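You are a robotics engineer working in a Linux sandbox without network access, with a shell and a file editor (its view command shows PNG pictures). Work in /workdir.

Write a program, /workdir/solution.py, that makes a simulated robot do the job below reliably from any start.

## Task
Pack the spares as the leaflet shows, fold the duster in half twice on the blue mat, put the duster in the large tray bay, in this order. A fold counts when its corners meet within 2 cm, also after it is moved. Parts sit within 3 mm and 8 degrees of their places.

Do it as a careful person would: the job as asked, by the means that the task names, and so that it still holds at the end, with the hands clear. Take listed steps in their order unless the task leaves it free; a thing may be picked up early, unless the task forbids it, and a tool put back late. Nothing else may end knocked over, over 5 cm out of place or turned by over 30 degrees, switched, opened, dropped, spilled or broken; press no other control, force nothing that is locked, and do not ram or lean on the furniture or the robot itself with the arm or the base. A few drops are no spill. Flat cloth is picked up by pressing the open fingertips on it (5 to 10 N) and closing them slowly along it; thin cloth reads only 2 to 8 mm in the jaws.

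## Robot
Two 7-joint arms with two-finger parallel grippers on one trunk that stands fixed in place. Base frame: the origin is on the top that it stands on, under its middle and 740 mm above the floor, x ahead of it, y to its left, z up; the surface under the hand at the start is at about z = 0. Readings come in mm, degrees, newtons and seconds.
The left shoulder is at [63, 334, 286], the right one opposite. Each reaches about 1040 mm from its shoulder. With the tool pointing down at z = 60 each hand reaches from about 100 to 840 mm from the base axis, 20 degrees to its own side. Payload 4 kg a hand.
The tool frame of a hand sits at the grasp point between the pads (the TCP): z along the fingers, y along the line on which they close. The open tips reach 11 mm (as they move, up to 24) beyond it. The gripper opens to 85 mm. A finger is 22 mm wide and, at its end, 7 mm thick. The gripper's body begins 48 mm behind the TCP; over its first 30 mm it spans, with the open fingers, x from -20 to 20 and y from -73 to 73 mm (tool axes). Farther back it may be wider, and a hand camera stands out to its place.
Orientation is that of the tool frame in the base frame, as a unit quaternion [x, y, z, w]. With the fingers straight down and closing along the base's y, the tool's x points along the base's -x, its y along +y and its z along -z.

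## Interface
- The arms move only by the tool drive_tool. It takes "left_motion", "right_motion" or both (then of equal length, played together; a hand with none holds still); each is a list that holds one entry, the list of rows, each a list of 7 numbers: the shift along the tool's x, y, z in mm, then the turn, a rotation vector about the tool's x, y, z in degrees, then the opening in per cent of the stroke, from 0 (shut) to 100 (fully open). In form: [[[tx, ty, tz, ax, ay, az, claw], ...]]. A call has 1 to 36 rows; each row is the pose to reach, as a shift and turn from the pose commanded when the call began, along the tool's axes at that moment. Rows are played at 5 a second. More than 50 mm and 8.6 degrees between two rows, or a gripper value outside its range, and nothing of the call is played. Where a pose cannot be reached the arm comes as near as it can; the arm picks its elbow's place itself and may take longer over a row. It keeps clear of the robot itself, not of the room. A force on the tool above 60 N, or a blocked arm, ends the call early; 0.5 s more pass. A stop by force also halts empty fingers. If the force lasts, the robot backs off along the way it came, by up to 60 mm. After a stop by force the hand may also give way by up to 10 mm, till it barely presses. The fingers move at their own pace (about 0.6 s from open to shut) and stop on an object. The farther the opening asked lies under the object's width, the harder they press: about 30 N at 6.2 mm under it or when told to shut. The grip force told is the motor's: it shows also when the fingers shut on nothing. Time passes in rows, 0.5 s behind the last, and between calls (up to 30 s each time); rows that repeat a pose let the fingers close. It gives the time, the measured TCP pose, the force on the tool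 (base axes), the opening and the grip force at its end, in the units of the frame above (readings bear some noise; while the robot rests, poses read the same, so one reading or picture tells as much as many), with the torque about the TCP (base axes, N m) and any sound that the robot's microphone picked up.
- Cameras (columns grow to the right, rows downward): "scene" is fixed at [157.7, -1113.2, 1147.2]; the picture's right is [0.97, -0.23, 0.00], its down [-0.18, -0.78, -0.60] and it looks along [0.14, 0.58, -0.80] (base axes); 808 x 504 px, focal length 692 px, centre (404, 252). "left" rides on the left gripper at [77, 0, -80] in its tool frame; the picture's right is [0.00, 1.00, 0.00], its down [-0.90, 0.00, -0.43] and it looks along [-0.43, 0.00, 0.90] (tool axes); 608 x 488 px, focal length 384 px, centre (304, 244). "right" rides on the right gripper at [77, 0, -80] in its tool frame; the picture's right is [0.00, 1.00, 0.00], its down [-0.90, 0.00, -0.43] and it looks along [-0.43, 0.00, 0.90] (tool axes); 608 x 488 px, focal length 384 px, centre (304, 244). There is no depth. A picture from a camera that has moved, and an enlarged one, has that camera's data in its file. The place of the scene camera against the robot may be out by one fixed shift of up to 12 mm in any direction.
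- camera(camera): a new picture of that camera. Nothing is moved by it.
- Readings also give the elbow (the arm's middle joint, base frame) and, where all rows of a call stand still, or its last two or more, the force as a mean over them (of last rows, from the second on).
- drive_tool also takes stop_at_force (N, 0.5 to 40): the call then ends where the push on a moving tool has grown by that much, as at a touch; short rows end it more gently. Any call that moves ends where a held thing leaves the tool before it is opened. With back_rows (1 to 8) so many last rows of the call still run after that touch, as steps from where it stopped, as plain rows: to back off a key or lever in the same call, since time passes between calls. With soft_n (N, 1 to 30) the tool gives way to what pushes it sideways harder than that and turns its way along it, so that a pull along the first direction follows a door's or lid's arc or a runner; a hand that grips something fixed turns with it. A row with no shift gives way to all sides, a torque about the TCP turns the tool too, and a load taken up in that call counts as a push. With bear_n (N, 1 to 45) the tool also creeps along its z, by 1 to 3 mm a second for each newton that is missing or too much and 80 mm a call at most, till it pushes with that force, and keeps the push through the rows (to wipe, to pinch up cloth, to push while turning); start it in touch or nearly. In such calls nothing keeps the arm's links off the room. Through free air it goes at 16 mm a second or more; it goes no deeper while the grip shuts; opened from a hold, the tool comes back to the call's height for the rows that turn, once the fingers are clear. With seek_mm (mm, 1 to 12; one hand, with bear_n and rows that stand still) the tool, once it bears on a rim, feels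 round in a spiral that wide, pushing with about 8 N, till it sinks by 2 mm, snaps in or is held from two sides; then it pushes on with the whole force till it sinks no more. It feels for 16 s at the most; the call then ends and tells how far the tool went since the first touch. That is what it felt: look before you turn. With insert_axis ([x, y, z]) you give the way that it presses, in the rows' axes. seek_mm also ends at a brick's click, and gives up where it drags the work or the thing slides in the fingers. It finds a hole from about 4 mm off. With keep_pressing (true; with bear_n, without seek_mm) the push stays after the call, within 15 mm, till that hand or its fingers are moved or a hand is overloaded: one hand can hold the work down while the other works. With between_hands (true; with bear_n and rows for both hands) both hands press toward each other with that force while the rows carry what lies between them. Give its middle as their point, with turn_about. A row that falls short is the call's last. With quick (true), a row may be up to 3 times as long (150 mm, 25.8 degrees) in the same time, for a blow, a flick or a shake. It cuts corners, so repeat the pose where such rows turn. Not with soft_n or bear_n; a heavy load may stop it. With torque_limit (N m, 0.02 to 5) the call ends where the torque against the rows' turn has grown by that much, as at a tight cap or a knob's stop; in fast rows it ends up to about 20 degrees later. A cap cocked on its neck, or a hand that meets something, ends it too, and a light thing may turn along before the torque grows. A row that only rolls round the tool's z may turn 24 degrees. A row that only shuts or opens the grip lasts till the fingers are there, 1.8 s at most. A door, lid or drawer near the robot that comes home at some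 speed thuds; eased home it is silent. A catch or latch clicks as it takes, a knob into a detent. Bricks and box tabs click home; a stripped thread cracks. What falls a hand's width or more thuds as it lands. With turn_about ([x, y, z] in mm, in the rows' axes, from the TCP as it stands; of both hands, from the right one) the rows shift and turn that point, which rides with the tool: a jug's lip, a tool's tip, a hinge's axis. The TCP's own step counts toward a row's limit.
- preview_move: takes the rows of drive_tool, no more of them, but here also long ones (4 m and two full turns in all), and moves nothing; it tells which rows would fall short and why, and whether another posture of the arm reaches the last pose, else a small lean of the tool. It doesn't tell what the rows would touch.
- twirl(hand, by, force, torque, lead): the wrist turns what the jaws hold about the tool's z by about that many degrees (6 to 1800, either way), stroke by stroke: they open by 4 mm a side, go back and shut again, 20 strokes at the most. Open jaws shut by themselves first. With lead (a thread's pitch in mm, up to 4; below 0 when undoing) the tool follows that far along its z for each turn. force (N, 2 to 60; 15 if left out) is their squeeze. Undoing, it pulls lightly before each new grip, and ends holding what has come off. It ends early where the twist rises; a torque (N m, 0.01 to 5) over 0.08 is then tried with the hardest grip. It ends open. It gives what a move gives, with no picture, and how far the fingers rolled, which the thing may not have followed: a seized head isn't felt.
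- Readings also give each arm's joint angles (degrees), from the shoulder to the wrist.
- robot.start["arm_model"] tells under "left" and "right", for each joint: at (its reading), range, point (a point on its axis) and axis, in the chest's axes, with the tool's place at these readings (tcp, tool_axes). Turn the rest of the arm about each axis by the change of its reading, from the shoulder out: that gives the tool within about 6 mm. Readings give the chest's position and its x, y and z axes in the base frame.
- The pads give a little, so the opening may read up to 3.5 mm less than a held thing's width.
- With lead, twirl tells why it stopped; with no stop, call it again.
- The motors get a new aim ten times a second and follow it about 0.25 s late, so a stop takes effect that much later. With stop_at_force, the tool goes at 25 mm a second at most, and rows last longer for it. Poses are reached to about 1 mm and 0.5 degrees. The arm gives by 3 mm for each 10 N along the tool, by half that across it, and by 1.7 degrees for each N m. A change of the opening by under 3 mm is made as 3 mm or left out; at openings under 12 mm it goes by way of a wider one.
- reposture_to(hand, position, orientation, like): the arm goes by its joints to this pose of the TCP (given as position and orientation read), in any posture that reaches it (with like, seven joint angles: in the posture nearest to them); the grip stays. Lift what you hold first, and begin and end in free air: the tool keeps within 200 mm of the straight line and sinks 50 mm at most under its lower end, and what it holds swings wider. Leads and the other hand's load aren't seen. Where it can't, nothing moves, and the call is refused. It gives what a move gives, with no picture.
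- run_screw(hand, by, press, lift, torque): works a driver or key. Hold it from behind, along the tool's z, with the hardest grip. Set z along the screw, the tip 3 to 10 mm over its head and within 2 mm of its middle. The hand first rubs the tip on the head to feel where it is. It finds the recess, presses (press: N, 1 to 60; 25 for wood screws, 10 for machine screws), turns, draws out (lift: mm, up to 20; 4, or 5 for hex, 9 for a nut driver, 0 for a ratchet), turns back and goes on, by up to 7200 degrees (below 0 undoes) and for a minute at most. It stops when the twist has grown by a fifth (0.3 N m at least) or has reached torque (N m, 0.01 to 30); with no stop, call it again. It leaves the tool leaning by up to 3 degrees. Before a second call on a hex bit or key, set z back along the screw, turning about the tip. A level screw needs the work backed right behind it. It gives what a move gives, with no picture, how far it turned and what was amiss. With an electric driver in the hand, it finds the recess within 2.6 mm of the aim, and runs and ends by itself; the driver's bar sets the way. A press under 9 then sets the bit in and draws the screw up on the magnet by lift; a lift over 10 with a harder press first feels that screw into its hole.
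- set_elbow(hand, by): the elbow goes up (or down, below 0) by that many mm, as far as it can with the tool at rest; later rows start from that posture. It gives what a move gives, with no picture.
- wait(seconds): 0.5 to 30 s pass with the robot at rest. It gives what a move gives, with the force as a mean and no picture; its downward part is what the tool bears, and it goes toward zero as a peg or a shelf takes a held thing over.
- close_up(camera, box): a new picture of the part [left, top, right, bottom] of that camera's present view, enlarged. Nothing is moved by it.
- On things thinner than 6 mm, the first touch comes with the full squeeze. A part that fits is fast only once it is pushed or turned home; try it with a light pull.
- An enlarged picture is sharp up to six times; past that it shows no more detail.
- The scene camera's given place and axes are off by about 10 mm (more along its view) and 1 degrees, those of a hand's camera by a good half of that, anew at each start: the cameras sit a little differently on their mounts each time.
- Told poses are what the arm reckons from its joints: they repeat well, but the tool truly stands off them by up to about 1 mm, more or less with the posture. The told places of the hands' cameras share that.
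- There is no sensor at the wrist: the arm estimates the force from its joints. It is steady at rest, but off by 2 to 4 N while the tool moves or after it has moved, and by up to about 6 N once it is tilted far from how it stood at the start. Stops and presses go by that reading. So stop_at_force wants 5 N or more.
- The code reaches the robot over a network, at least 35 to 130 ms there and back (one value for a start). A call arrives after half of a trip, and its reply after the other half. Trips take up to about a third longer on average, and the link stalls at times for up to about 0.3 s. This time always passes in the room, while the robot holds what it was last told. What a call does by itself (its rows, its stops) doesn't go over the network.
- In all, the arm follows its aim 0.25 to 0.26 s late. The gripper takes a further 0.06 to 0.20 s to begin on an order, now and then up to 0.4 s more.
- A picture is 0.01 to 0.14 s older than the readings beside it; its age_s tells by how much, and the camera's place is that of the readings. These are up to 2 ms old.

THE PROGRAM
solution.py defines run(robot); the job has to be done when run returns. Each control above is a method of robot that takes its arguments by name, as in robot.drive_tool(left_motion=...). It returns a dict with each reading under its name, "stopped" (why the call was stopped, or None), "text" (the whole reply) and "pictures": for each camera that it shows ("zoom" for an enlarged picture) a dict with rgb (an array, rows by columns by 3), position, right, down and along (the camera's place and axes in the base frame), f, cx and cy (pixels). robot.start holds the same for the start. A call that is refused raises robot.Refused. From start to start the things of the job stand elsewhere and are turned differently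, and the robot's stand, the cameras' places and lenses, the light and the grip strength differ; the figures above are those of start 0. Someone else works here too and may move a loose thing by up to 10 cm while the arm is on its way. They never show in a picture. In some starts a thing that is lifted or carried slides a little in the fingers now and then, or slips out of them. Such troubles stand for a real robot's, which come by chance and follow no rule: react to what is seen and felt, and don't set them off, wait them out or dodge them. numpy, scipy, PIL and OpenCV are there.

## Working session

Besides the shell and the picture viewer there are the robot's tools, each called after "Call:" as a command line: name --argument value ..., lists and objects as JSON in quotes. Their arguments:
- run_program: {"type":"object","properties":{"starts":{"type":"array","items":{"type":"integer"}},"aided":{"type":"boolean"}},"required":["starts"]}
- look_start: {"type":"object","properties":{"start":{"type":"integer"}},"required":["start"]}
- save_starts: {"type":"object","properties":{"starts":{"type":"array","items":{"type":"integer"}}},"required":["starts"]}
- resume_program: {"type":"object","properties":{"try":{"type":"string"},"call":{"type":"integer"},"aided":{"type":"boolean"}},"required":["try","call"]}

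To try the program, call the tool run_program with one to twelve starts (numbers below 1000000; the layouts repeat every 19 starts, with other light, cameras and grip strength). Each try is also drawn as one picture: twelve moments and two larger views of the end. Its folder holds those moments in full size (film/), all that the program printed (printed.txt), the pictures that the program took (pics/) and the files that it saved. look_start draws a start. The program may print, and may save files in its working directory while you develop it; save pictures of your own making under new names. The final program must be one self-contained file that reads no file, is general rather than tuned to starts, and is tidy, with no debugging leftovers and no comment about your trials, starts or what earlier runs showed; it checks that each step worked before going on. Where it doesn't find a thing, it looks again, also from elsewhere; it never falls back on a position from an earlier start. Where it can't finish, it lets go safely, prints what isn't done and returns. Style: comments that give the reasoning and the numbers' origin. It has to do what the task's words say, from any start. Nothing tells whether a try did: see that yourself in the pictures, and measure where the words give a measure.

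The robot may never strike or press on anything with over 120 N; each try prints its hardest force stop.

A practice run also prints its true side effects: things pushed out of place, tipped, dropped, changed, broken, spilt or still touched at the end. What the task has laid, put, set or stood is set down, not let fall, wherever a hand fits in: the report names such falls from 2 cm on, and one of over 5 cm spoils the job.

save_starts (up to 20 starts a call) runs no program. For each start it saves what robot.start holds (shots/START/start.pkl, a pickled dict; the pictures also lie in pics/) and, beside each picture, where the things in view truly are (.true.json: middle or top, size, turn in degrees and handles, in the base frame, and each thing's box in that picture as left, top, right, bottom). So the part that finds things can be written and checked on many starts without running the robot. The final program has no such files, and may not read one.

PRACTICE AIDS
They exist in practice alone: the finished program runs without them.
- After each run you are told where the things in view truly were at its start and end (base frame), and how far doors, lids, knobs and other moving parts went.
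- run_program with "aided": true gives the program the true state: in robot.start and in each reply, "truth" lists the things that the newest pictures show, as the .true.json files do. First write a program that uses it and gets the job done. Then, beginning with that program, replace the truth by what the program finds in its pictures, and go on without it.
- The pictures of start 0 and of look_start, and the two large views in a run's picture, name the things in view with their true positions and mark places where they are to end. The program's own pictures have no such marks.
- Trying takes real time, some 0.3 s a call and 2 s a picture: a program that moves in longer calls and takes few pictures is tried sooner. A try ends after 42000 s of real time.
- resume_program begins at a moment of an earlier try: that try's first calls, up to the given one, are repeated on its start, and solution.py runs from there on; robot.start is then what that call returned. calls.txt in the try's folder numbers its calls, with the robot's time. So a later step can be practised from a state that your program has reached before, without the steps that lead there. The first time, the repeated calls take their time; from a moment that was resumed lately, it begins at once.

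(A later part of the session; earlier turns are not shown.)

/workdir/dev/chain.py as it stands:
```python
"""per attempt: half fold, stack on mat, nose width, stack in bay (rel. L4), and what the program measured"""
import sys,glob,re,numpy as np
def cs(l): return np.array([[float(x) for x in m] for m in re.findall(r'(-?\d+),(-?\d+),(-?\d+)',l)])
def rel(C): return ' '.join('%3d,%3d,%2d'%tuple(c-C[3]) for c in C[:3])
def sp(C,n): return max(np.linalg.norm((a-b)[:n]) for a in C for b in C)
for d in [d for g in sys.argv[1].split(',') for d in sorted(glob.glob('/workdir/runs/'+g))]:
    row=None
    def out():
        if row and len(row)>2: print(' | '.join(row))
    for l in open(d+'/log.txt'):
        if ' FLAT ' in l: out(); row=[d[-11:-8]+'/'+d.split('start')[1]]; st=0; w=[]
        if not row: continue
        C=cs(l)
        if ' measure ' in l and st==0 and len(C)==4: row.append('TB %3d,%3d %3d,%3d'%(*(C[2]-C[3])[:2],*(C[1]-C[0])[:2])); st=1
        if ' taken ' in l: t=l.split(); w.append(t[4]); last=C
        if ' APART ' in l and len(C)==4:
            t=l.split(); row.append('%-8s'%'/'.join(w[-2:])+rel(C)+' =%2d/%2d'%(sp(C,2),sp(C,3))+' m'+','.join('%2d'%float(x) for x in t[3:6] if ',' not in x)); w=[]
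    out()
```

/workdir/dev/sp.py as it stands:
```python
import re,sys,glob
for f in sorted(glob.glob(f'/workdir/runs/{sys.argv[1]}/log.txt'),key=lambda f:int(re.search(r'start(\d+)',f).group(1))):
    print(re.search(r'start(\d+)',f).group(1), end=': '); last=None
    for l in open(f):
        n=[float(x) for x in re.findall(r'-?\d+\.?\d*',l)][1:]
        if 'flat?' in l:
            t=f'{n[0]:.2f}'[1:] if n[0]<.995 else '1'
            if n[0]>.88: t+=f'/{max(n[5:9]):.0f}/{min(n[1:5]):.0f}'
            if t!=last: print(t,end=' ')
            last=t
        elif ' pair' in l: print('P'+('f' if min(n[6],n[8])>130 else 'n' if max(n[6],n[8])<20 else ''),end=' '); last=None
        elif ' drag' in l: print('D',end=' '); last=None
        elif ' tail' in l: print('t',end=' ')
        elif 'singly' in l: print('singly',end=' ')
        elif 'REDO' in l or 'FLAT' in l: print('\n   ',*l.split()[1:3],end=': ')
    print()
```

Call:
run_program --starts '[68,69,70,72,74,80,81,82,83,84]' --aided true

```text
start 68: the program ran to its end; ended at 422 s after 185 calls; force stops 0; side effects: none; picture: runs/195_start68/film.png
truly, at the start (base frame, mm): spares tray middle [354.0, -403.0, 12.0], turned -45.0 degrees; red wire nozzle middle [521.0, -623.0, 23.0], turned -38.0 degrees; yellow wire nozzle middle [402.0, -568.0, 23.0], turned -74.0 degrees; green wire nozzle middle [565.0, -534.0, 23.0], turned -72.0 degrees; spare sensor middle [592.0, -405.0, 23.0], turned -43.0 degrees; oil dropper middle [672.0, -420.0, 37.0], turned -43.0 degrees; grease pot middle [377.0, -630.0, 16.0], turned -66.0 degrees; test wire spool middle [503.0, -507.0, 17.0], turned -62.0 degrees; fuse pack middle [476.0, -572.0, 16.0], turned -38.0 degrees; duster middle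 [148.0, -157.0, 23.0], its own corners [[51.0, -182.0, 16.0], [137.0, -205.0, 5.0], [158.0, -205.0, 18.0], [185.0, -83.0, 4.0]], 24% lying open; blue mat top [124.0, -166.0, 3.0], turned -45.0 degrees; large tray bay top [309.0, -448.0, 4.0], turned -45.0 degrees; leaflet middle [603.0, -113.0, 133.0], turned -47.0 degrees
truly, at the end (base frame, mm): spares tray middle [354.0, -403.0, 12.0], turned -45.0 degrees; red wire nozzle middle [521.0, -623.0, 23.0], turned -38.0 degrees; yellow wire nozzle middle [402.0, -568.0, 23.0], turned -74.0 degrees; green wire nozzle middle [565.0, -534.0, 23.0], turned -72.0 degrees; spare sensor middle [592.0, -405.0, 23.0], turned -43.0 degrees; oil dropper middle [672.0, -420.0, 37.0], turned -43.0 degrees; grease pot middle [377.0, -630.0, 16.0], turned -66.0 degrees; test wire spool middle [503.0, -507.0, 17.0], turned -62.0 degrees; fuse pack middle [476.0, -572.0, 16.0], turned -38.0 degrees; duster middle [196.0, -140.0, 7.0], its own corners [[189.0, -328.0, 4.0], [372.0, -132.0, 1.0], [177.0, 42.0, 12.0], [52.0, -165.0, 4.0]], 83% lying open; blue mat top [124.0, -166.0, 3.0], turned -45.0 degrees; large tray bay top [309.0, -448.0, 4.0], turned -45.0 degrees; leaflet middle [603.0, -113.0, 133.0], turned -47.0 degrees

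start 69: the program ran to its end; ended at 446 s after 197 calls; force stops 0; side effects: none; picture: runs/195_start69/film.png
truly, at the start (base frame, mm): spares tray middle [354.0, -403.0, 12.0], turned -45.0 degrees; red wire nozzle middle [525.0, -610.0, 23.0], turned -6.0 degrees; yellow wire nozzle middle [372.0, -654.0, 23.0], turned -81.0 degrees; green wire nozzle middle [570.0, -536.0, 23.0], turned -37.0 degrees; spare sensor middle [568.0, -404.0, 23.0], turned -69.0 degrees; oil dropper middle [628.0, -465.0, 37.0], turned -70.0 degrees; grease pot middle [453.0, -645.0, 16.0], turned -52.0 degrees; test wire spool middle [482.0, -499.0, 17.0], turned -47.0 degrees; fuse pack middle [417.0, -584.0, 16.0], turned -64.0 degrees; duster middle [148.0, -157.0, 23.0], its own corners [[51.0, -182.0, 16.0], [137.0, -205.0, 5.0], [158.0, -205.0, 18.0], [185.0, -83.0, 4.0]], 24% lying open; blue mat top [124.0, -166.0, 3.0], turned -45.0 degrees; large tray bay top [309.0, -448.0, 4.0], turned -45.0 degrees; leaflet middle [591.0, -110.0, 133.0], turned -61.0 degrees
truly, at the end (base frame, mm): spares tray middle [354.0, -403.0, 12.0], turned -45.0 degrees; red wire nozzle middle [525.0, -610.0, 23.0], turned -6.0 degrees; yellow wire nozzle middle [372.0, -654.0, 23.0], turned -81.0 degrees; green wire nozzle middle [570.0, -536.0, 23.0], turned -37.0 degrees; spare sensor middle [568.0, -404.0, 23.0], turned -69.0 degrees; oil dropper middle [628.0, -465.0, 37.0], turned -70.0 degrees; grease pot middle [453.0, -645.0, 16.0], turned -52.0 degrees; test wire spool middle [482.0, -499.0, 17.0], turned -47.0 degrees; fuse pack middle [417.0, -584.0, 16.0], turned -64.0 degrees; duster middle [208.0, -93.0, 7.0], its own corners [[346.0,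 -165.0, 4.0], [216.0, -256.0, 19.0], [34.0, -75.0, 4.0], [138.0, 1.0, 7.0]], 71% lying open; blue mat top [124.0, -166.0, 3.0], turned -45.0 degrees; large tray bay top [309.0, -448.0, 4.0], turned -45.0 degrees; leaflet middle [591.0, -110.0, 133.0], turned -61.0 degrees

start 70: the program ran to its end; ended at 207 s after 93 calls; force stops 0; side effects: none; picture: runs/195_start70/film.png
truly, at the start (base frame, mm): spares tray middle [354.0, -403.0, 12.0], turned -45.0 degrees; red wire nozzle middle [559.0, -437.0, 23.0], turned -19.0 degrees; yellow wire nozzle middle [373.0, -596.0, 23.0], turned -33.0 degrees; green wire nozzle middle [507.0, -633.0, 23.0], turned -28.0 degrees; spare sensor middle [578.0, -351.0, 23.0], turned -45.0 degrees; oil dropper middle [514.0, -552.0, 37.0], turned -20.0 degrees; grease pot middle [398.0, -645.0, 16.0], turned -48.0 degrees; test wire spool middle [493.0, -475.0, 17.0], turned -36.0 degrees; fuse pack middle [449.0, -601.0, 16.0], turned -58.0 degrees; duster middle [148.0, -157.0, 23.0], its own corners [[51.0, -182.0, 16.0], [137.0, -205.0, 5.0], [158.0, -205.0, 18.0], [185.0, -83.0, 4.0]], 24% lying open; blue mat top [124.0, -166.0, 3.0], turned -45.0 degrees; large tray bay top [309.0, -448.0, 4.0], turned -45.0 degrees; leaflet middle [603.0, -146.0, 133.0], turned -39.0 degrees
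truly, at the end (base frame, mm): spares tray middle [354.0, -403.0, 12.0], turned -45.0 degrees; red wire nozzle middle [559.0, -437.0, 23.0], turned -19.0 degrees; yellow wire nozzle middle [373.0, -596.0, 23.0], turned -33.0 degrees; green wire nozzle middle [507.0, -633.0, 23.0], turned -28.0 degrees; spare sensor middle [578.0, -351.0, 23.0], turned -45.0 degrees; oil dropper middle [514.0, -552.0, 37.0], turned -20.0 degrees; grease pot middle [398.0, -645.0, 16.0], turned -48.0 degrees; test wire spool middle [493.0, -475.0, 17.0], turned -36.0 degrees; fuse pack middle [449.0, -601.0, 16.0], turned -58.0 degrees; duster middle [171.0, -142.0, 6.0], its own corners [[352.0, -161.0, 4.0], [183.0, -311.0, 22.0], [-9.0, -125.0, 4.0], [163.0, 39.0, 4.0]], 88% lying open; blue mat top [124.0, -166.0, 3.0], turned -45.0 degrees; large tray bay top [309.0, -448.0, 4.0], turned -45.0 degrees; leaflet middle [603.0, -146.0, 133.0], turned -39.0 degrees

start 72: the program ran to its end; ended at 450 s after 197 calls; force stops 0; side effects: none; picture: runs/195_start72/film.png
truly, at the start (base frame, mm): spares tray middle [354.0, -403.0, 12.0], turned -45.0 degrees; red wire nozzle middle [513.0, -630.0, 23.0], turned -35.0 degrees; yellow wire nozzle middle [381.0, -624.0, 23.0], turned -56.0 degrees; green wire nozzle middle [582.0, -563.0, 23.0], turned -51.0 degrees; spare sensor middle [600.0, -420.0, 23.0], turned -26.0 degrees; oil dropper middle [652.0, -438.0, 37.0], turned -16.0 degrees; grease pot middle [445.0, -651.0, 16.0], turned -62.0 degrees; test wire spool middle [493.0, -518.0, 17.0], turned -52.0 degrees; fuse pack middle [449.0, -560.0, 16.0], turned -26.0 degrees; duster middle [148.0, -157.0, 23.0], its own corners [[51.0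, -182.0, 16.0], [137.0, -205.0, 5.0], [158.0, -205.0, 18.0], [185.0, -83.0, 4.0]], 24% lying open; blue mat top [124.0, -166.0, 3.0], turned -45.0 degrees; large tray bay top [309.0, -448.0, 4.0], turned -45.0 degrees; leaflet middle [580.0, -145.0, 133.0], turned -46.0 degrees
truly, at the end (base frame, mm): spares tray middle [354.0, -403.0, 12.0], turned -45.0 degrees; red wire nozzle middle [513.0, -630.0, 23.0], turned -35.0 degrees; yellow wire nozzle middle [381.0, -624.0, 23.0], turned -56.0 degrees; green wire nozzle middle [582.0, -563.0, 23.0], turned -51.0 degrees; spare sensor middle [600.0, -420.0, 23.0], turned -26.0 degrees; oil dropper middle [652.0, -438.0, 37.0], turned -16.0 degrees; grease pot middle [445.0, -651.0, 16.0], turned -62.0 degrees; test wire spool middle [493.0, -518.0, 17.0], turned -52.0 degrees; fuse pack middle [449.0, -560.0, 16.0], turned -26.0 degrees; duster middle [194.0, -147.0, 5.0], its own corners [[202.0, -336.0, 10.0], [363.0, -144.0, 25.0], [183.0, 41.0, 16.0], [5.0, -154.0, 15.0]], 95% lying open; blue mat top [124.0, -166.0, 3.0], turned -45.0 degrees; large tray bay top [309.0, -448.0, 4.0], turned -45.0 degrees; leaflet middle [580.0, -145.0, 133.0], turned -46.0 degrees

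start 74: the program ran to its end; ended at 666 s after 286 calls; force stops 0; side effects: none; picture: runs/195_start74/film.png
truly, at the start (base frame, mm): spares tray middle [389.0, -438.0, 12.0], turned -45.0 degrees; red wire nozzle middle [565.0, -654.0, 23.0], turned -68.0 degrees; yellow wire nozzle middle [430.0, -607.0, 23.0], turned -25.0 degrees; green wire nozzle middle [585.0, -617.0, 23.0], turned -65.0 degrees; spare sensor middle [617.0, -457.0, 23.0], turned -24.0 degrees; oil dropper middle [612.0, -564.0, 37.0], turned -26.0 degrees; grease pot middle [404.0, -663.0, 16.0], turned -78.0 degrees; test wire spool middle [542.0, -519.0, 17.0], turned -28.0 degrees; fuse pack middle [501.0, -570.0, 16.0], turned -75.0 degrees; duster middle [184.0, -192.0, 23.0], its own corners [[86.0, -217.0, 16.0], [173.0, -241.0, 5.0], [193.0, -240.0, 18.0], [220.0, -118.0, 4.0]], 24% lying open; blue mat top [159.0, -201.0, 3.0], turned -45.0 degrees; large tray bay top [344.0, -483.0, 4.0], turned -45.0 degrees; leaflet middle [577.0, -175.0, 133.0], turned -51.0 degrees
truly, at the end (base frame, mm): spares tray middle [389.0, -438.0, 12.0], turned -45.0 degrees; red wire nozzle middle [565.0, -654.0, 23.0], turned -68.0 degrees; yellow wire nozzle middle [430.0, -607.0, 23.0], turned -25.0 degrees; green wire nozzle middle [585.0, -617.0, 23.0], turned -65.0 degrees; spare sensor middle [617.0, -457.0, 23.0], turned -24.0 degrees; oil dropper middle [612.0, -564.0, 37.0], turned -26.0 degrees; grease pot middle [404.0, -663.0, 16.0], turned -78.0 degrees; test wire spool middle [542.0, -519.0, 17.0], turned -28.0 degrees; fuse pack middle [501.0, -570.0, 16.0], turned -75.0 degrees; duster middle [234.0, -180.0, 6.0], its own corners [[221.0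, 11.0, 15.0], [413.0, -164.0, 19.0], [243.0, -373.0, 4.0], [70.0, -208.0, 4.0]], 96% lying open; blue mat top [159.0, -201.0, 3.0], turned -45.0 degrees; large tray bay top [344.0, -483.0, 4.0], turned -45.0 degrees; leaflet middle [577.0, -175.0, 133.0], turned -51.0 degrees

start 80: the program ran to its end; ended at 524 s after 226 calls; force stops 0; side effects: none; picture: runs/195_start80/film.png
truly, at the start (base frame, mm): spares tray middle [354.0, -403.0, 12.0], turned -45.0 degrees; red wire nozzle middle [575.0, -557.0, 23.0], turned -39.0 degrees; yellow wire nozzle middle [421.0, -592.0, 23.0], turned -28.0 degrees; green wire nozzle middle [384.0, -618.0, 23.0], turned -31.0 degrees; spare sensor middle [600.0, -439.0, 23.0], turned -41.0 degrees; oil dropper middle [596.0, -509.0, 37.0], turned -61.0 degrees; grease pot middle [436.0, -653.0, 16.0], turned -18.0 degrees; test wire spool middle [504.0, -490.0, 17.0], turned -46.0 degrees; fuse pack middle [447.0, -523.0, 16.0], turned -40.0 degrees; duster middle [148.0, -157.0, 23.0], its own corners [[51.0, -182.0, 16.0], [137.0, -205.0, 5.0], [158.0, -205.0, 18.0], [185.0, -83.0, 4.0]], 24% lying open; blue mat top [124.0, -166.0, 3.0], turned -45.0 degrees; large tray bay top [309.0, -448.0, 4.0], turned -45.0 degrees; leaflet middle [580.0, -166.0, 133.0], turned -54.0 degrees
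truly, at the end (base frame, mm): spares tray middle [354.0, -403.0, 12.0], turned -45.0 degrees; red wire nozzle middle [575.0, -557.0, 23.0], turned -39.0 degrees; yellow wire nozzle middle [421.0, -592.0, 23.0], turned -28.0 degrees; green wire nozzle middle [384.0, -618.0, 23.0], turned -31.0 degrees; spare sensor middle [600.0, -439.0, 23.0], turned -41.0 degrees; oil dropper middle [596.0, -509.0, 37.0], turned -61.0 degrees; grease pot middle [436.0, -653.0, 16.0], turned -18.0 degrees; test wire spool middle [504.0, -490.0, 17.0], turned -46.0 degrees; fuse pack middle [447.0, -523.0, 16.0], turned -40.0 degrees; duster middle [193.0, -136.0, 8.0], its own corners [[8.0, -147.0, 11.0], [188.0, 37.0, 17.0], [378.0, -140.0, 1.0], [194.0, -292.0, 4.0]], 83% lying open; blue mat top [124.0, -166.0, 3.0], turned -45.0 degrees; large tray bay top [309.0, -448.0, 4.0], turned -45.0 degrees; leaflet middle [580.0, -166.0, 133.0], turned -54.0 degrees

start 81: the program ran to its end; ended at 422 s after 177 calls; force stops 0; side effects: none; picture: runs/195_start81/film.png
truly, at the start (base frame, mm): spares tray middle [389.0, -438.0, 12.0], turned -45.0 degrees; red wire nozzle middle [598.0, -586.0, 23.0], turned -48.0 degrees; yellow wire nozzle middle [369.0, -655.0, 23.0], turned -57.0 degrees; green wire nozzle middle [518.0, -644.0, 23.0], turned -29.0 degrees; spare sensor middle [606.0, -453.0, 23.0], turned -54.0 degrees; oil dropper middle [685.0, -488.0, 37.0], turned -16.0 degrees; grease pot middle [466.0, -682.0, 16.0], turned -34.0 degrees; test wire spool middle [532.0, -559.0, 17.0], turned -41.0 degrees; fuse pack middle [566.0, -499.0, 16.0], turned -11.0 degrees; duster middle [184.0, -192.0, 23.0], its own corners [[86.0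, -217.0, 16.0], [173.0, -241.0, 5.0], [193.0, -240.0, 18.0], [220.0, -118.0, 4.0]], 24% lying open; blue mat top [159.0, -201.0, 3.0], turned -45.0 degrees; large tray bay top [344.0, -483.0, 4.0], turned -45.0 degrees; leaflet middle [588.0, -138.0, 133.0], turned -33.0 degrees
truly, at the end (base frame, mm): spares tray middle [389.0, -438.0, 12.0], turned -45.0 degrees; red wire nozzle middle [598.0, -586.0, 23.0], turned -48.0 degrees; yellow wire nozzle middle [369.0, -655.0, 23.0], turned -57.0 degrees; green wire nozzle middle [518.0, -644.0, 23.0], turned -29.0 degrees; spare sensor middle [606.0, -453.0, 23.0], turned -54.0 degrees; oil dropper middle [685.0, -488.0, 37.0], turned -16.0 degrees; grease pot middle [466.0, -682.0, 16.0], turned -34.0 degrees; test wire spool middle [532.0, -559.0, 17.0], turned -41.0 degrees; fuse pack middle [566.0, -499.0, 16.0], turned -11.0 degrees; duster middle [213.0, -180.0, 6.0], its own corners [[407.0, -185.0, 4.0], [212.0, 12.0, 5.0], [30.0, -176.0, 9.0], [210.0, -367.0, 4.0]], 94% lying open; blue mat top [159.0, -201.0, 3.0], turned -45.0 degrees; large tray bay top [344.0, -483.0, 4.0], turned -45.0 degrees; leaflet middle [588.0, -138.0, 133.0], turned -33.0 degrees

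start 82: the program ran to its end; ended at 433 s after 186 calls; force stops 0; side effects: none; picture: runs/195_start82/film.png
truly, at the start (base frame, mm): spares tray middle [389.0, -438.0, 12.0], turned -45.0 degrees; red wire nozzle middle [615.0, -474.0, 23.0], turned -31.0 degrees; yellow wire nozzle middle [413.0, -666.0, 23.0], turned -77.0 degrees; green wire nozzle middle [561.0, -465.0, 23.0], turned -75.0 degrees; spare sensor middle [615.0, -416.0, 23.0], turned -34.0 degrees; oil dropper middle [577.0, -654.0, 37.0], turned -20.0 degrees; grease pot middle [475.0, -701.0, 16.0], turned -46.0 degrees; test wire spool middle [552.0, -525.0, 17.0], turned -35.0 degrees; fuse pack middle [452.0, -638.0, 16.0], turned -69.0 degrees; duster middle [184.0, -192.0, 23.0], its own corners [[86.0, -217.0, 16.0], [173.0, -241.0, 5.0], [193.0, -240.0, 18.0], [220.0, -118.0, 4.0]], 24% lying open; blue mat top [159.0, -201.0, 3.0], turned -45.0 degrees; large tray bay top [344.0, -483.0, 4.0], turned -45.0 degrees; leaflet middle [606.0, -135.0, 133.0], turned -55.0 degrees
truly, at the end (base frame, mm): spares tray middle [389.0, -438.0, 12.0], turned -45.0 degrees; red wire nozzle middle [615.0, -474.0, 23.0], turned -31.0 degrees; yellow wire nozzle middle [413.0, -666.0, 23.0], turned -77.0 degrees; green wire nozzle middle [561.0, -465.0, 23.0], turned -75.0 degrees; spare sensor middle [615.0, -416.0, 23.0], turned -34.0 degrees; oil dropper middle [577.0, -654.0, 37.0], turned -20.0 degrees; grease pot middle [475.0, -701.0, 16.0], turned -46.0 degrees; test wire spool middle [552.0, -525.0, 17.0], turned -35.0 degrees; fuse pack middle [452.0, -638.0, 16.0], turned -69.0 degrees; duster middle [371.0, -511.0, 10.0], its own corners [[366.0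, -434.0, 25.0], [378.0, -423.0, 17.0], [374.0, -421.0, 5.0], [382.0, -455.0, 47.0]], 25% lying open; blue mat top [159.0, -201.0, 3.0], turned -45.0 degrees; large tray bay top [344.0, -483.0, 4.0], turned -45.0 degrees

start 83: the program ran to its end; ended at 725 s after 332 calls; force stops 0; side effects: none; picture: runs/195_start83/film.png
truly, at the start (base frame, mm): spares tray middle [354.0, -403.0, 12.0], turned -45.0 degrees; red wire nozzle middle [575.0, -561.0, 23.0], turned -18.0 degrees; yellow wire nozzle middle [359.0, -650.0, 23.0], turned -48.0 degrees; green wire nozzle middle [539.0, -516.0, 23.0], turned -22.0 degrees; spare sensor middle [571.0, -323.0, 23.0], turned -23.0 degrees; oil dropper middle [484.0, -583.0, 37.0], turned -52.0 degrees; grease pot middle [453.0, -638.0, 16.0], turned -64.0 degrees; test wire spool middle [504.0, -468.0, 17.0], turned -46.0 degrees; fuse pack middle [433.0, -551.0, 16.0], turned -58.0 degrees; duster middle [148.0, -157.0, 23.0], its own corners [[51.0, -182.0, 16.0], [137.0, -205.0, 5.0], [158.0, -205.0, 18.0], [185.0, -83.0, 4.0]], 24% lying open; blue mat top [124.0, -166.0, 3.0], turned -45.0 degrees; large tray bay top [309.0, -448.0, 4.0], turned -45.0 degrees; leaflet middle [614.0, -134.0, 133.0], turned -49.0 degrees
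truly, at the end (base frame, mm): spares tray middle [354.0, -403.0, 12.0], turned -45.0 degrees; red wire nozzle middle [575.0, -561.0, 23.0], turned -18.0 degrees; yellow wire nozzle middle [359.0, -650.0, 23.0], turned -48.0 degrees; green wire nozzle middle [539.0, -516.0, 23.0], turned -22.0 degrees; spare sensor middle [571.0, -323.0, 23.0], turned -23.0 degrees; oil dropper middle [484.0, -583.0, 37.0], turned -52.0 degrees; grease pot middle [453.0, -638.0, 16.0], turned -64.0 degrees; test wire spool middle [504.0, -468.0, 17.0], turned -46.0 degrees; fuse pack middle [433.0, -551.0, 16.0], turned -58.0 degrees; duster middle [333.0, -467.0, 9.0], its own corners [[324.0, -372.0, 13.0], [327.0, -389.0, 13.0], [343.0, -392.0, 16.0], [322.0, -376.0, 11.0]], 27% lying open; blue mat top [124.0, -166.0, 3.0], turned -45.0 degrees; large tray bay top [309.0, -448.0, 4.0], turned -45.0 degrees

start 84: the program ran to its end; ended at 444 s after 197 calls; force stops 0; side effects: none; picture: runs/195_start84/film.png
truly, at the start (base frame, mm): spares tray middle [389.0, -438.0, 12.0], turned -45.0 degrees; red wire nozzle middle [523.0, -565.0, 23.0], turned -50.0 degrees; yellow wire nozzle middle [429.0, -642.0, 23.0], turned -41.0 degrees; green wire nozzle middle [533.0, -613.0, 23.0], turned -33.0 degrees; spare sensor middle [596.0, -472.0, 23.0], turned -55.0 degrees; oil dropper middle [643.0, -579.0, 37.0], turned -14.0 degrees; grease pot middle [456.0, -700.0, 16.0], turned -74.0 degrees; test wire spool middle [551.0, -527.0, 17.0], turned -66.0 degrees; fuse pack middle [458.0, -602.0, 16.0], turned -45.0 degrees; duster middle [184.0, -192.0, 23.0], its own corners [[86.0, -217.0, 16.0], [173.0, -241.0, 5.0], [193.0, -240.0, 18.0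], [220.0, -118.0, 4.0]], 24% lying open; blue mat top [159.0, -201.0, 3.0], turned -45.0 degrees; large tray bay top [344.0, -483.0, 4.0], turned -45.0 degrees; leaflet middle [577.0, -136.0, 133.0], turned -48.0 degrees
truly, at the end (base frame, mm): spares tray middle [389.0, -438.0, 12.0], turned -45.0 degrees; red wire nozzle middle [523.0, -565.0, 23.0], turned -50.0 degrees; yellow wire nozzle middle [429.0, -642.0, 23.0], turned -41.0 degrees; green wire nozzle middle [533.0, -613.0, 23.0], turned -33.0 degrees; spare sensor middle [596.0, -472.0, 23.0], turned -55.0 degrees; oil dropper middle [643.0, -579.0, 37.0], turned -14.0 degrees; grease pot middle [456.0, -700.0, 16.0], turned -74.0 degrees; test wire spool middle [551.0, -527.0, 17.0], turned -66.0 degrees; fuse pack middle [458.0, -602.0, 16.0], turned -45.0 degrees; duster middle [227.0, -170.0, 6.0], its own corners [[230.0, 21.0, 8.0], [40.0, -166.0, 4.0], [230.0, -361.0, 4.0], [409.0, -176.0, 19.0]], 96% lying open; blue mat top [159.0, -201.0, 3.0], turned -45.0 degrees; large tray bay top [344.0, -483.0, 4.0], turned -45.0 degrees; leaflet middle [577.0, -136.0, 133.0], turned -48.0 degrees
```

```bash
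cd /workdir; python3 dev/chain.py '195_start*'; python3 dev/sp.py '195_start*' | cut -c1-420
```

```text
195/82 | TB   3, -1   2,  3 | 4.1      28,-18,43   4,-19,18   4,  1,11 =33/54 m24,27, 3 | 6.5      29,-18,42   3,-15,20   4,  1,12 =34/54 m26,28,-2
195/83 | TB  -7, 12 -12, -3 | 3.2      12, -5, 7  10, -9, 2  -3,  4, 3 =18/18 m17,19,18 | 7.2      27,  3, 5  13, -6, 2  -1,  4, 2 =28/28 m27,25,24
68: .22 D t .38 P .35 P .83 Pn .84 D t .47 P .70 P 
    REDO 422: 
69: .22 D t .43 P .92/7/237 .92/10/233 Pn .96/7/254 .07 D .28 P .55 Pf .64 Pf 
    REDO 446: 
70: .22 D t .51 P .99/7/263 
    FLAT 178: 
    REDO 207: 
72: .22 D t .44 P .87 Pf .88 P singly t .43 P .96/12/260 Pn .95/18/257 Pf 
    REDO 450: 
74: .23 D t .41 Pf .45 P singly t .64 P 1/27/269 .99/31/267 .97/36/256 .88 Pf 1/28/269 Pf .99/29/262 1/27/262 1/34/270 .91/31/229 .94/32/244 Pf 
    REDO 666: 
80: .22 D t singly t singly t .41 Pf .42 P singly .30 D t .49 P .92/6/243 Pf .86 P 
    REDO 524: 
81: .23 D t .45 P .85 Pn .96/6/253 Pf .99/7/254 P .88 Pf .95/5/248 .96/5/254 Pn 
    REDO 422: 
82: .23 D t .45 P .72 P 1/10/264 1/4/266 
    FLAT 255: 
83: .23 D t .43 P .96/19/254 .97/11/260 .97/12/260 .99/20/264 1/15/269 Pf .98/18/261 .99/23/270 .99/25/269 .99/30/264 .98/32/260 P .98/17/263 .60 Pf .99/15/264 1/15/272 1/10/274 
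    FLAT 554: 
84: .21 D t .40 D .44 P .45 P .65 P .97/17/256 .97/10/265 .97/12/263 .96/18/253 .94/46/236 P .33 Pf 
    REDO 444: 
```

```bash
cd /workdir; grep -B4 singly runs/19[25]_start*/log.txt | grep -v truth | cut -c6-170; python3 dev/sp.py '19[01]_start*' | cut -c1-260
```

```text
192_start71/log.txt-[56]  flat? 0.41 [418.9 236.   55.2 213.9] [65.4 44.1 11.3 14.6] 22.59
192_start71/log.txt-[63]  pair 1.69 0.64 0.76 0 0 [-168.9  190.3] [119.3 177.1] 137 172 0
192_start71/log.txt-[71]   pinched ('l', 30, 2.0) ('r', 28, 3.6)
192_start71/log.txt:[72]   singly right 3.2

192_start76/log.txt-[41]  tail [ 62.  101.9] 71.55 0
192_start76/log.txt-[46]   pinched ('r', 29, 6.8)
192_start76/log.txt-[47]   !! stopped in row 4 (right hand): the held thing left the tool; the commanded pose is now the measured one
192_start76/log.txt:[47]   singly left 2

192_start77/log.txt-[287]  pair 2.67 0.37 0.81 0 0 [-156.   153.9] [-4.2 22.2] 98 94 12
192_start77/log.txt-[293]   pinched ('l', 29, 6.5) ('r', 35, 0.8)
192_start77/log.txt-[294]   !! stopped in row 6 (right hand): the held thing left the tool; the commanded pose is now the measured one
192_start77/log.txt:[294]   singly left 2.5

192_start79/log.txt-[315]   !! hardest press of base, trunk or arm so far: 84 N
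192_start79/log.txt-[315]   pinched ('l', 28, 4.8) ('r', 28, 3.6)
192_start79/log.txt-[316]   !! hardest press of base, trunk or arm so far: 84 N
192_start79/log.txt-[317]   !! hardest press of base, trunk or arm so far: 84 N
192_start79/log.txt:[317]   singly right 3.2

195_start72/log.txt-[110]   pinched ('l', 28, 2.6) ('r', 30, 2.6)
195_start72/log.txt-[112]   !! left hand out of reach, approached as far as the arm can: row 10 (row 10: the arm would meet the other arm; short by 13.0 mm and 0.0 d
195_start72/log.txt-[113]   !! left hand out of reach, approached as far as the arm can: row 1 (row 1: the arm would meet the other arm; short by 8.0 mm and 0.0 degr
195_start72/log.txt-[113]   !! short ('l', [-189.0, -187.0, 259.0]) ('r', [-184.0, -183.0, 247.0])
195_start72/log.txt:[113]   singly left 2.6

195_start74/log.txt-[91]  pair 2.84 0.81 0.69 0 30 [-12.1   6. ] [134.3 145.9] 176 176 0
195_start74/log.txt-[99]   pinched ('l', 28, 2.4) ('r', 29, 6.5)
195_start74/log.txt-[100]   !! stopped in row 3 (right hand): the held thing left the tool; the commanded pose is now the measured one
195_start74/log.txt:[100]   singly left 2.4

195_start80/log.txt-[41]  tail [ 74.5 114.8] 71.56 0
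195_start80/log.txt-[47]   pinched ('r', 29, 4.5)
195_start80/log.txt-[48]   !! stopped in row 4 (right hand): the held thing left the tool; the commanded pose is now the measured one
195_start80/log.txt:[48]   singly left 2.4
195_start80/log.txt-[56]  tail [ 69.2 110.1] 70.81 0
195_start80/log.txt-[61]   pinched ('r', 28, 4.8)
195_start80/log.txt-[62]   !! stopped in row 3 (right hand): the held thing left the tool; the commanded pose is now the measured one
195_start80/log.txt:[62]   singly left 2.4

195_start80/log.txt-[117]  pair 2.42 0.33 0.82 30 0 [-147.   149.7] [-0.9 18.8] 84 97 14
195_start80/log.txt-[125]   pinched ('l', 30, 8.1) ('r', 30, 1.5)
195_start80/log.txt-[126]   !! stopped in row 4 (left hand): the held thing left the tool; the commanded pose is now the measured one
195_start80/log.txt:[126]   singly right 1.5
44: .22 D t .39 P .96/6/255 Pf .96/6/260 .98/6/260 
    FLAT 455: 
45: .22 D t singly t .42 P .82 P .98/10/261 .99/6/265 
    FLAT 690: 
46: .22 D t .47 P .86 P .98/11/262 .99/6/260 
    FLAT 701: 
    REDO 744: 
47: .23 D t .46 P .71 P 1/6/267 
    FLAT 440: 
48: .23 D t .44 P .72 P 1/10/268 .65 P .62 D t singly t .42 D .42 D t .68 P .97/35/262 .97/34/264 .56 P 
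49: .22 D t .16 D t .41 P .92/7/255 .95/5/259 
    FLAT 655: 
50: .22 D t .24 D t .36 Pf .92/7/229 Pf .87 Pf .93/7/248 .92/8/246 Pn .97/3/255 .99/1/259 
    FLAT 613: 
51: .22 D t .17 D t .40 D t .38 P .40 D t .48 P .94/16/248 .94/14/249 1/9/259 1/11/258 
    FLAT 862: 
52: .22 D t .49 P 1/9/267 1/5/268 
    FLAT 457: 
53: .22 D t .54 P .99/5/264 
    FLAT 411: 
54: .23 D t .45 P .52 P singly t .30 D t .47 D .47 D t .44 P .99/13/260 1/12/262 1/24/268 .99/34/270 Pf .99/26/266 .98/31/263 .99/37/269 1/27/270 .98/35/260 Pf 
55: .23 D t .46 P .83 P .99/8/264 
    FLAT 512: 
    REDO 553: 
56: 
57: 
58: .23 D t .44 P .94/8/236 Pf 1/6/267 
    FLAT 582: 
    REDO 782: .26 D .28 D .27 D t .30 Pf .61 Pn .80 P .94/21/256 .95/24/256 1/27/269 1/33/268 1/39/271 Pf 1/24/264 .99/24/267 1/37/271 .97/25/254 .83 P 1/31/271 Pf 1/31/270 1/24/265 1/22/267 .99/40/271 .99/45/266 P singly t .63 P singly .33 D t .51 P .87 Pf 
59: .22 D t .42 P .71 P 1/11/259 1/5/260 
    FLAT 466: 
    REDO 508: .52 D t .37 P .82 P singly t .35 P .73 D .73 Pf .77 P .93/21/256 .94/14/256 .98/13/259 .96/40/264 .94/28/252 Pn .97/11/262 .97/8/262 
    FLAT 1099: 
    REDO 1296: 
60: .22 D t .44 P .95/13/238 .95/11/237 .96/10/241 .96/8/240 Pf .97/4/250 Pf .99/9/257 1/4/256 1/4/265 
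    FLAT 623: 
61: 
62: .22 D t .41 P .77 P .98/12/252 .99/7/251 Pn 1/7/264 
    FLAT 546: 
    REDO 593: .52 D t .61 P .98/7/260 1/8/263 
    FLAT 727: 
    REDO 776: 
63: .23 D t .44 P .90/11/230 .91/11/231 .97/10/257 .98/5/256 Pn 1/4/264 
    FLAT 498: 
    REDO 693: .26 D .25 D t .19 D t .45 P .87 Pf .94/9/256 .95/8/256 Pn .94/11/251 .95/9/250 .97/7/248 Pf .98/12/254 .98/7/256 Pf .97/7/255 P .92/8/247 .94/7/256 
    FLAT 1247: 
    REDO 1294: 
64: .22 D t .43 P .84 P .98/10/262 .99/16/260 .95/15/247 .95/13/248 Pf 1/10/263 1/6/264 
    FLAT 696: 
    REDO 725: .96/8/240 Pf 1/7/254 .99/6/251 P .98/9/262 .99/9/263 
    FLAT 858: 
65: .22 D t .50 P .53 P singly t .56 D t .49 P .96/14/262 .96/10/262 .97/6/261 
    FLAT 778: 
    REDO 824: .49 D .48 Pf .49 P .61 P .67 P .96/11/261 .97/8/261 
    FLAT 1087: 
    REDO 1299: 
66: .22 D t .23 D t .66 P .83 Pn .93/11/239 1/21/268 1/19/272 1/16/271 Pf 1/16/272 1/16/273 1/15/273 1/17/271 1/18/272 Pf 1/18/267 1/18/268 1/19/266 1/20/266 Pf 1/20/268 1/20/269 1/19/272 1/18/271 1/19/272 Pf 1/17/270 1/19/270 1/22/271 1/19/272 1/20/272 Pf 1/1
67: .22 D t .52 P .97/10/265 .98/5/264 
    FLAT 401: 
    REDO 562: .25 D .17 D t .20 D t .45 P .55 P .62 P .94/13/249 .95/9/245 .96/11/244 Pn .98/3/259 .98/3/258 
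    FLAT 1079: 
    REDO 1122: 
```

```bash
cd /workdir; cat dev/flats.py; grep -v truth runs/195_start69/log.txt | cut -c1-170 | head -50; grep -v truth runs/195_start70/log.txt | cut -c1-170 | tail -8
```

```text
"""every look during spreading: flats.py run from to"""
import sys; sys.path.insert(0,'/workdir/dev')
from replay import *
ims=[]
for spec in sys.argv[1:]:
    name,a,b=spec.split(':'); R=Run(name); mat=R.b.mat; what=''; last=0
    for l in open(R.dir+'/log.txt'):
        if l[0]!='[': continue
        n=int(l[1:l.index(']')]); w=l.split()[1]
        if ' truth ' in l: C=np.array([[float(x) for x in m] for m in re.findall(r'(-?\d+),(-?\d+),(-?\d+)',l)])
        if w in('rolled','untucked','smoothed','pair','drag','tail','singly'): what+=w[:2]+' '
        if 'flat?' in l and n!=last:
            last=n
            if int(a)<=n<=int(b):
                v=R.view(n); F=Frame(mat(20,70),mat.yaw-90); im=np.ascontiguousarray(v.plan(v.rgb,F,5,190,2.1).astype(np.uint8))
                for c in C:
                    p=v.hit(v.project(mat(*c)),5); y,x=(F.local(p)+190)/2.1; cv2.circle(im,(int(x),int(y)),2,(0,255,0) if c[2]<5.5 else (255,255,255),-1)
                cv2.putText(im,f'{name[-2:]}:{n} {what}',(2,176),0,.38,(255,255,255)); ims.append(im)
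            what=''
sheet(ims[:48],8)
[14] calibrated right [ 1.4 -3.   4.8 -0.4 -0.3  0.3] 23 0.19 [ 354.  -402.6    0. ] -45.24
[27] calibrated left [-2.9 -5.8 -2.7  0.2  0.1  0.2] 225 0.09 [ 125.8 -166.5    0. ] -45.05
[30]  flat? 0.22 [173.4 110.7 169.8 130.9] [31.2 30.3 29.8  4.1] 33.16
[31]  drag left [ 2.8 60.1] 58.19
[36]   pinched ('l', 30, 2.4)
[41]  tail [ 52.5 104.3] 155.57 0
[46]   pinched ('r', 28, 2.4)
[48]   taut 249.84 stop 4.1
[50]   held 2.4 2.4
[55]  flat? 0.43 [229.7 116.3 231.9 247.5] [ 6.8  0.4 36.4  2.9] 20.87
[62]  pair 2.69 0.84 0.25 0 0 [-15.4  47. ] [127.5 191. ] 183 176 0
[70]   pinched ('l', 28, 2.4) ('r', 28, 5.7)
[73]   held 2.4 2.4
[78]  flat? 0.92 [236.6 259.2 278.4 266.6] [3.9 7.3 5.9 7.1] 8.96
[84]   untucked 14 164,-63,4 149,194,1 -87,199,17 -108,-46,17 |363
[86]  flat? 0.92 [232.9 260.3 279.1 269.2] [ 4.   0.7  4.5 10.4] 6.79
[91]   rolled 10.43 164,-63,4 149,194,1 -87,199,17 -108,-46,17 |363
[93]  flat? 0.92 [233.  260.2 278.5 269.7] [ 3.9  0.9  4.6 10.1] 6.71
[94]  pair 2.58 0.85 0.87 0 0 [-72.1 -46. ] [139.  -55.7] 129 136 34
[102]   !! stopped in row 6 (right hand): the held thing left the tool; the commanded pose is now the measured one
[103]   pinched ('l', 28, 6.3) ('r', 29, 2.1)
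[106]   held 2.1 2.1
[112]  flat? 0.96 [267.1 264.7 275.6 253.9] [2.4 7.2 4.2 1.3] 8.66
[113]   ?? cannot fall short: row 4 (row 4: the arm would meet the robot's body; short by 4.0 mm and 0.0 degrees; no clear posture reaches the last pose from here; it doe
[117]   !! left hand out of reach, approached as far as the arm can: row 3 (row 3: the arm would meet the robot's body; short by 4.0 mm and 0.0 degrees)
[117]   !! short ('l', [4.0, 3.0, -24.0])
[118]   !! left hand out of reach, approached as far as the arm can: row 1 (row 1: the arm would meet the robot's body; short by 30.0 mm and 0.0 degrees)
[118]   !! short ('l', [-104.0, -102.0, -67.0])
[119]   untucked 17.09 153,-104,4 167,161,13 -99,179,20 -111,-80,21 |379
[120]   !! left hand out of reach, approached as far as the arm can: row 1 (row 1: the arm would meet the robot's body; short by 39.0 mm and 1.0 degrees)
[120]   !! short ('l', [29.0, -204.0, -412.0])
[122]   !! left hand out of reach, approached as far as the arm can: row 1 (row 1: the arm would meet the robot's body; short by 44.0 mm and 1.0 degrees)
[122]   !! short ('l', [20.0, -73.0, -432.0])
[123]  flat? 0.07 [ 83.8 106.4  63.8  74.8] [ 7.9  2.4 17.2  0.2] 27.62
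[124]   ?? cannot fall short: row 1, 2, 3 (row 1: the arm would meet the robot's body; short by 46.0 mm and 22.0 degrees; another posture of the arm reaches the last pose
[125]   ?? cannot fall short: row 1, 2, 3 (row 1: the arm would meet the robot's body; short by 43.0 mm and 22.0 degrees; another posture of the arm reaches the last pose
[126]   !! left hand out of reach, approached as far as the arm can: row 1 (row 1: the arm would meet the robot's body; short by 43.0 mm and 0.0 degrees)
[126]   !! short ('l', [-52.0, -425.0, -297.0])
[128]  drag right [120.7 -20.9] 90.55
[132]   pinched ('r', 31, 2.1)
[141]  flat? 0.28 [274.8 161.  112.1 122.1] [ 7.1 40.6  8.3  7.8] 22.24
[142]  pair 1.34 0.57 0.26 0 0 [-29.6  94.7] [163.3 107.2] 134 117 0
[150]   pinched ('l', 31, 2.4) ('r', 27, 4.8)
[152]   taut 198.64 stop 2.62
[154]   held 2.4 3.3
[159]  flat? 0.55 [226.6 195.4 209.4 174.5] [11.4  7.  25.3  0.4] 29.31
[166]  pair 1.35 0.79 0.16 0 0 [-81.3 197. ] [138.1 217.7] 145 126 0
[174]   pinched ('l', 30, 2.4) ('r', 27, 2.4)
[177]   held 2.4 2.4
[182]  flat? 0.64 [241.3 200.  233.6 190.7] [ 7.1  2.5 18.6  0.9] 29.28
[64]  pair 2.8 0.78 0.77 0 30 [-27.7  32.1] [129.  160.5] 178 172 0
[72]   pinched ('l', 28, 4.4) ('r', 28, 6.5)
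[75]   held 2.4 2
[80]  flat? 0.99 [270.3 263.3 273.2 273. ] [2.4 5.4 1.4 7.1] 5.38
[80]  FLAT 178 145,-70,21 154,190,4 -120,191,4 -119,-71,5 |378
[88]   pinched ('l', 28, 2.0) ('r', 31, 0.0)
[93]  measure [275.3 249.6 269.8 241. ] [3.3 8.  9.7 6.7] 8.62 True 145,-59,22 158,166,4 -117,174,4 -123,-63,4 |363
[93]  REDO 207
```

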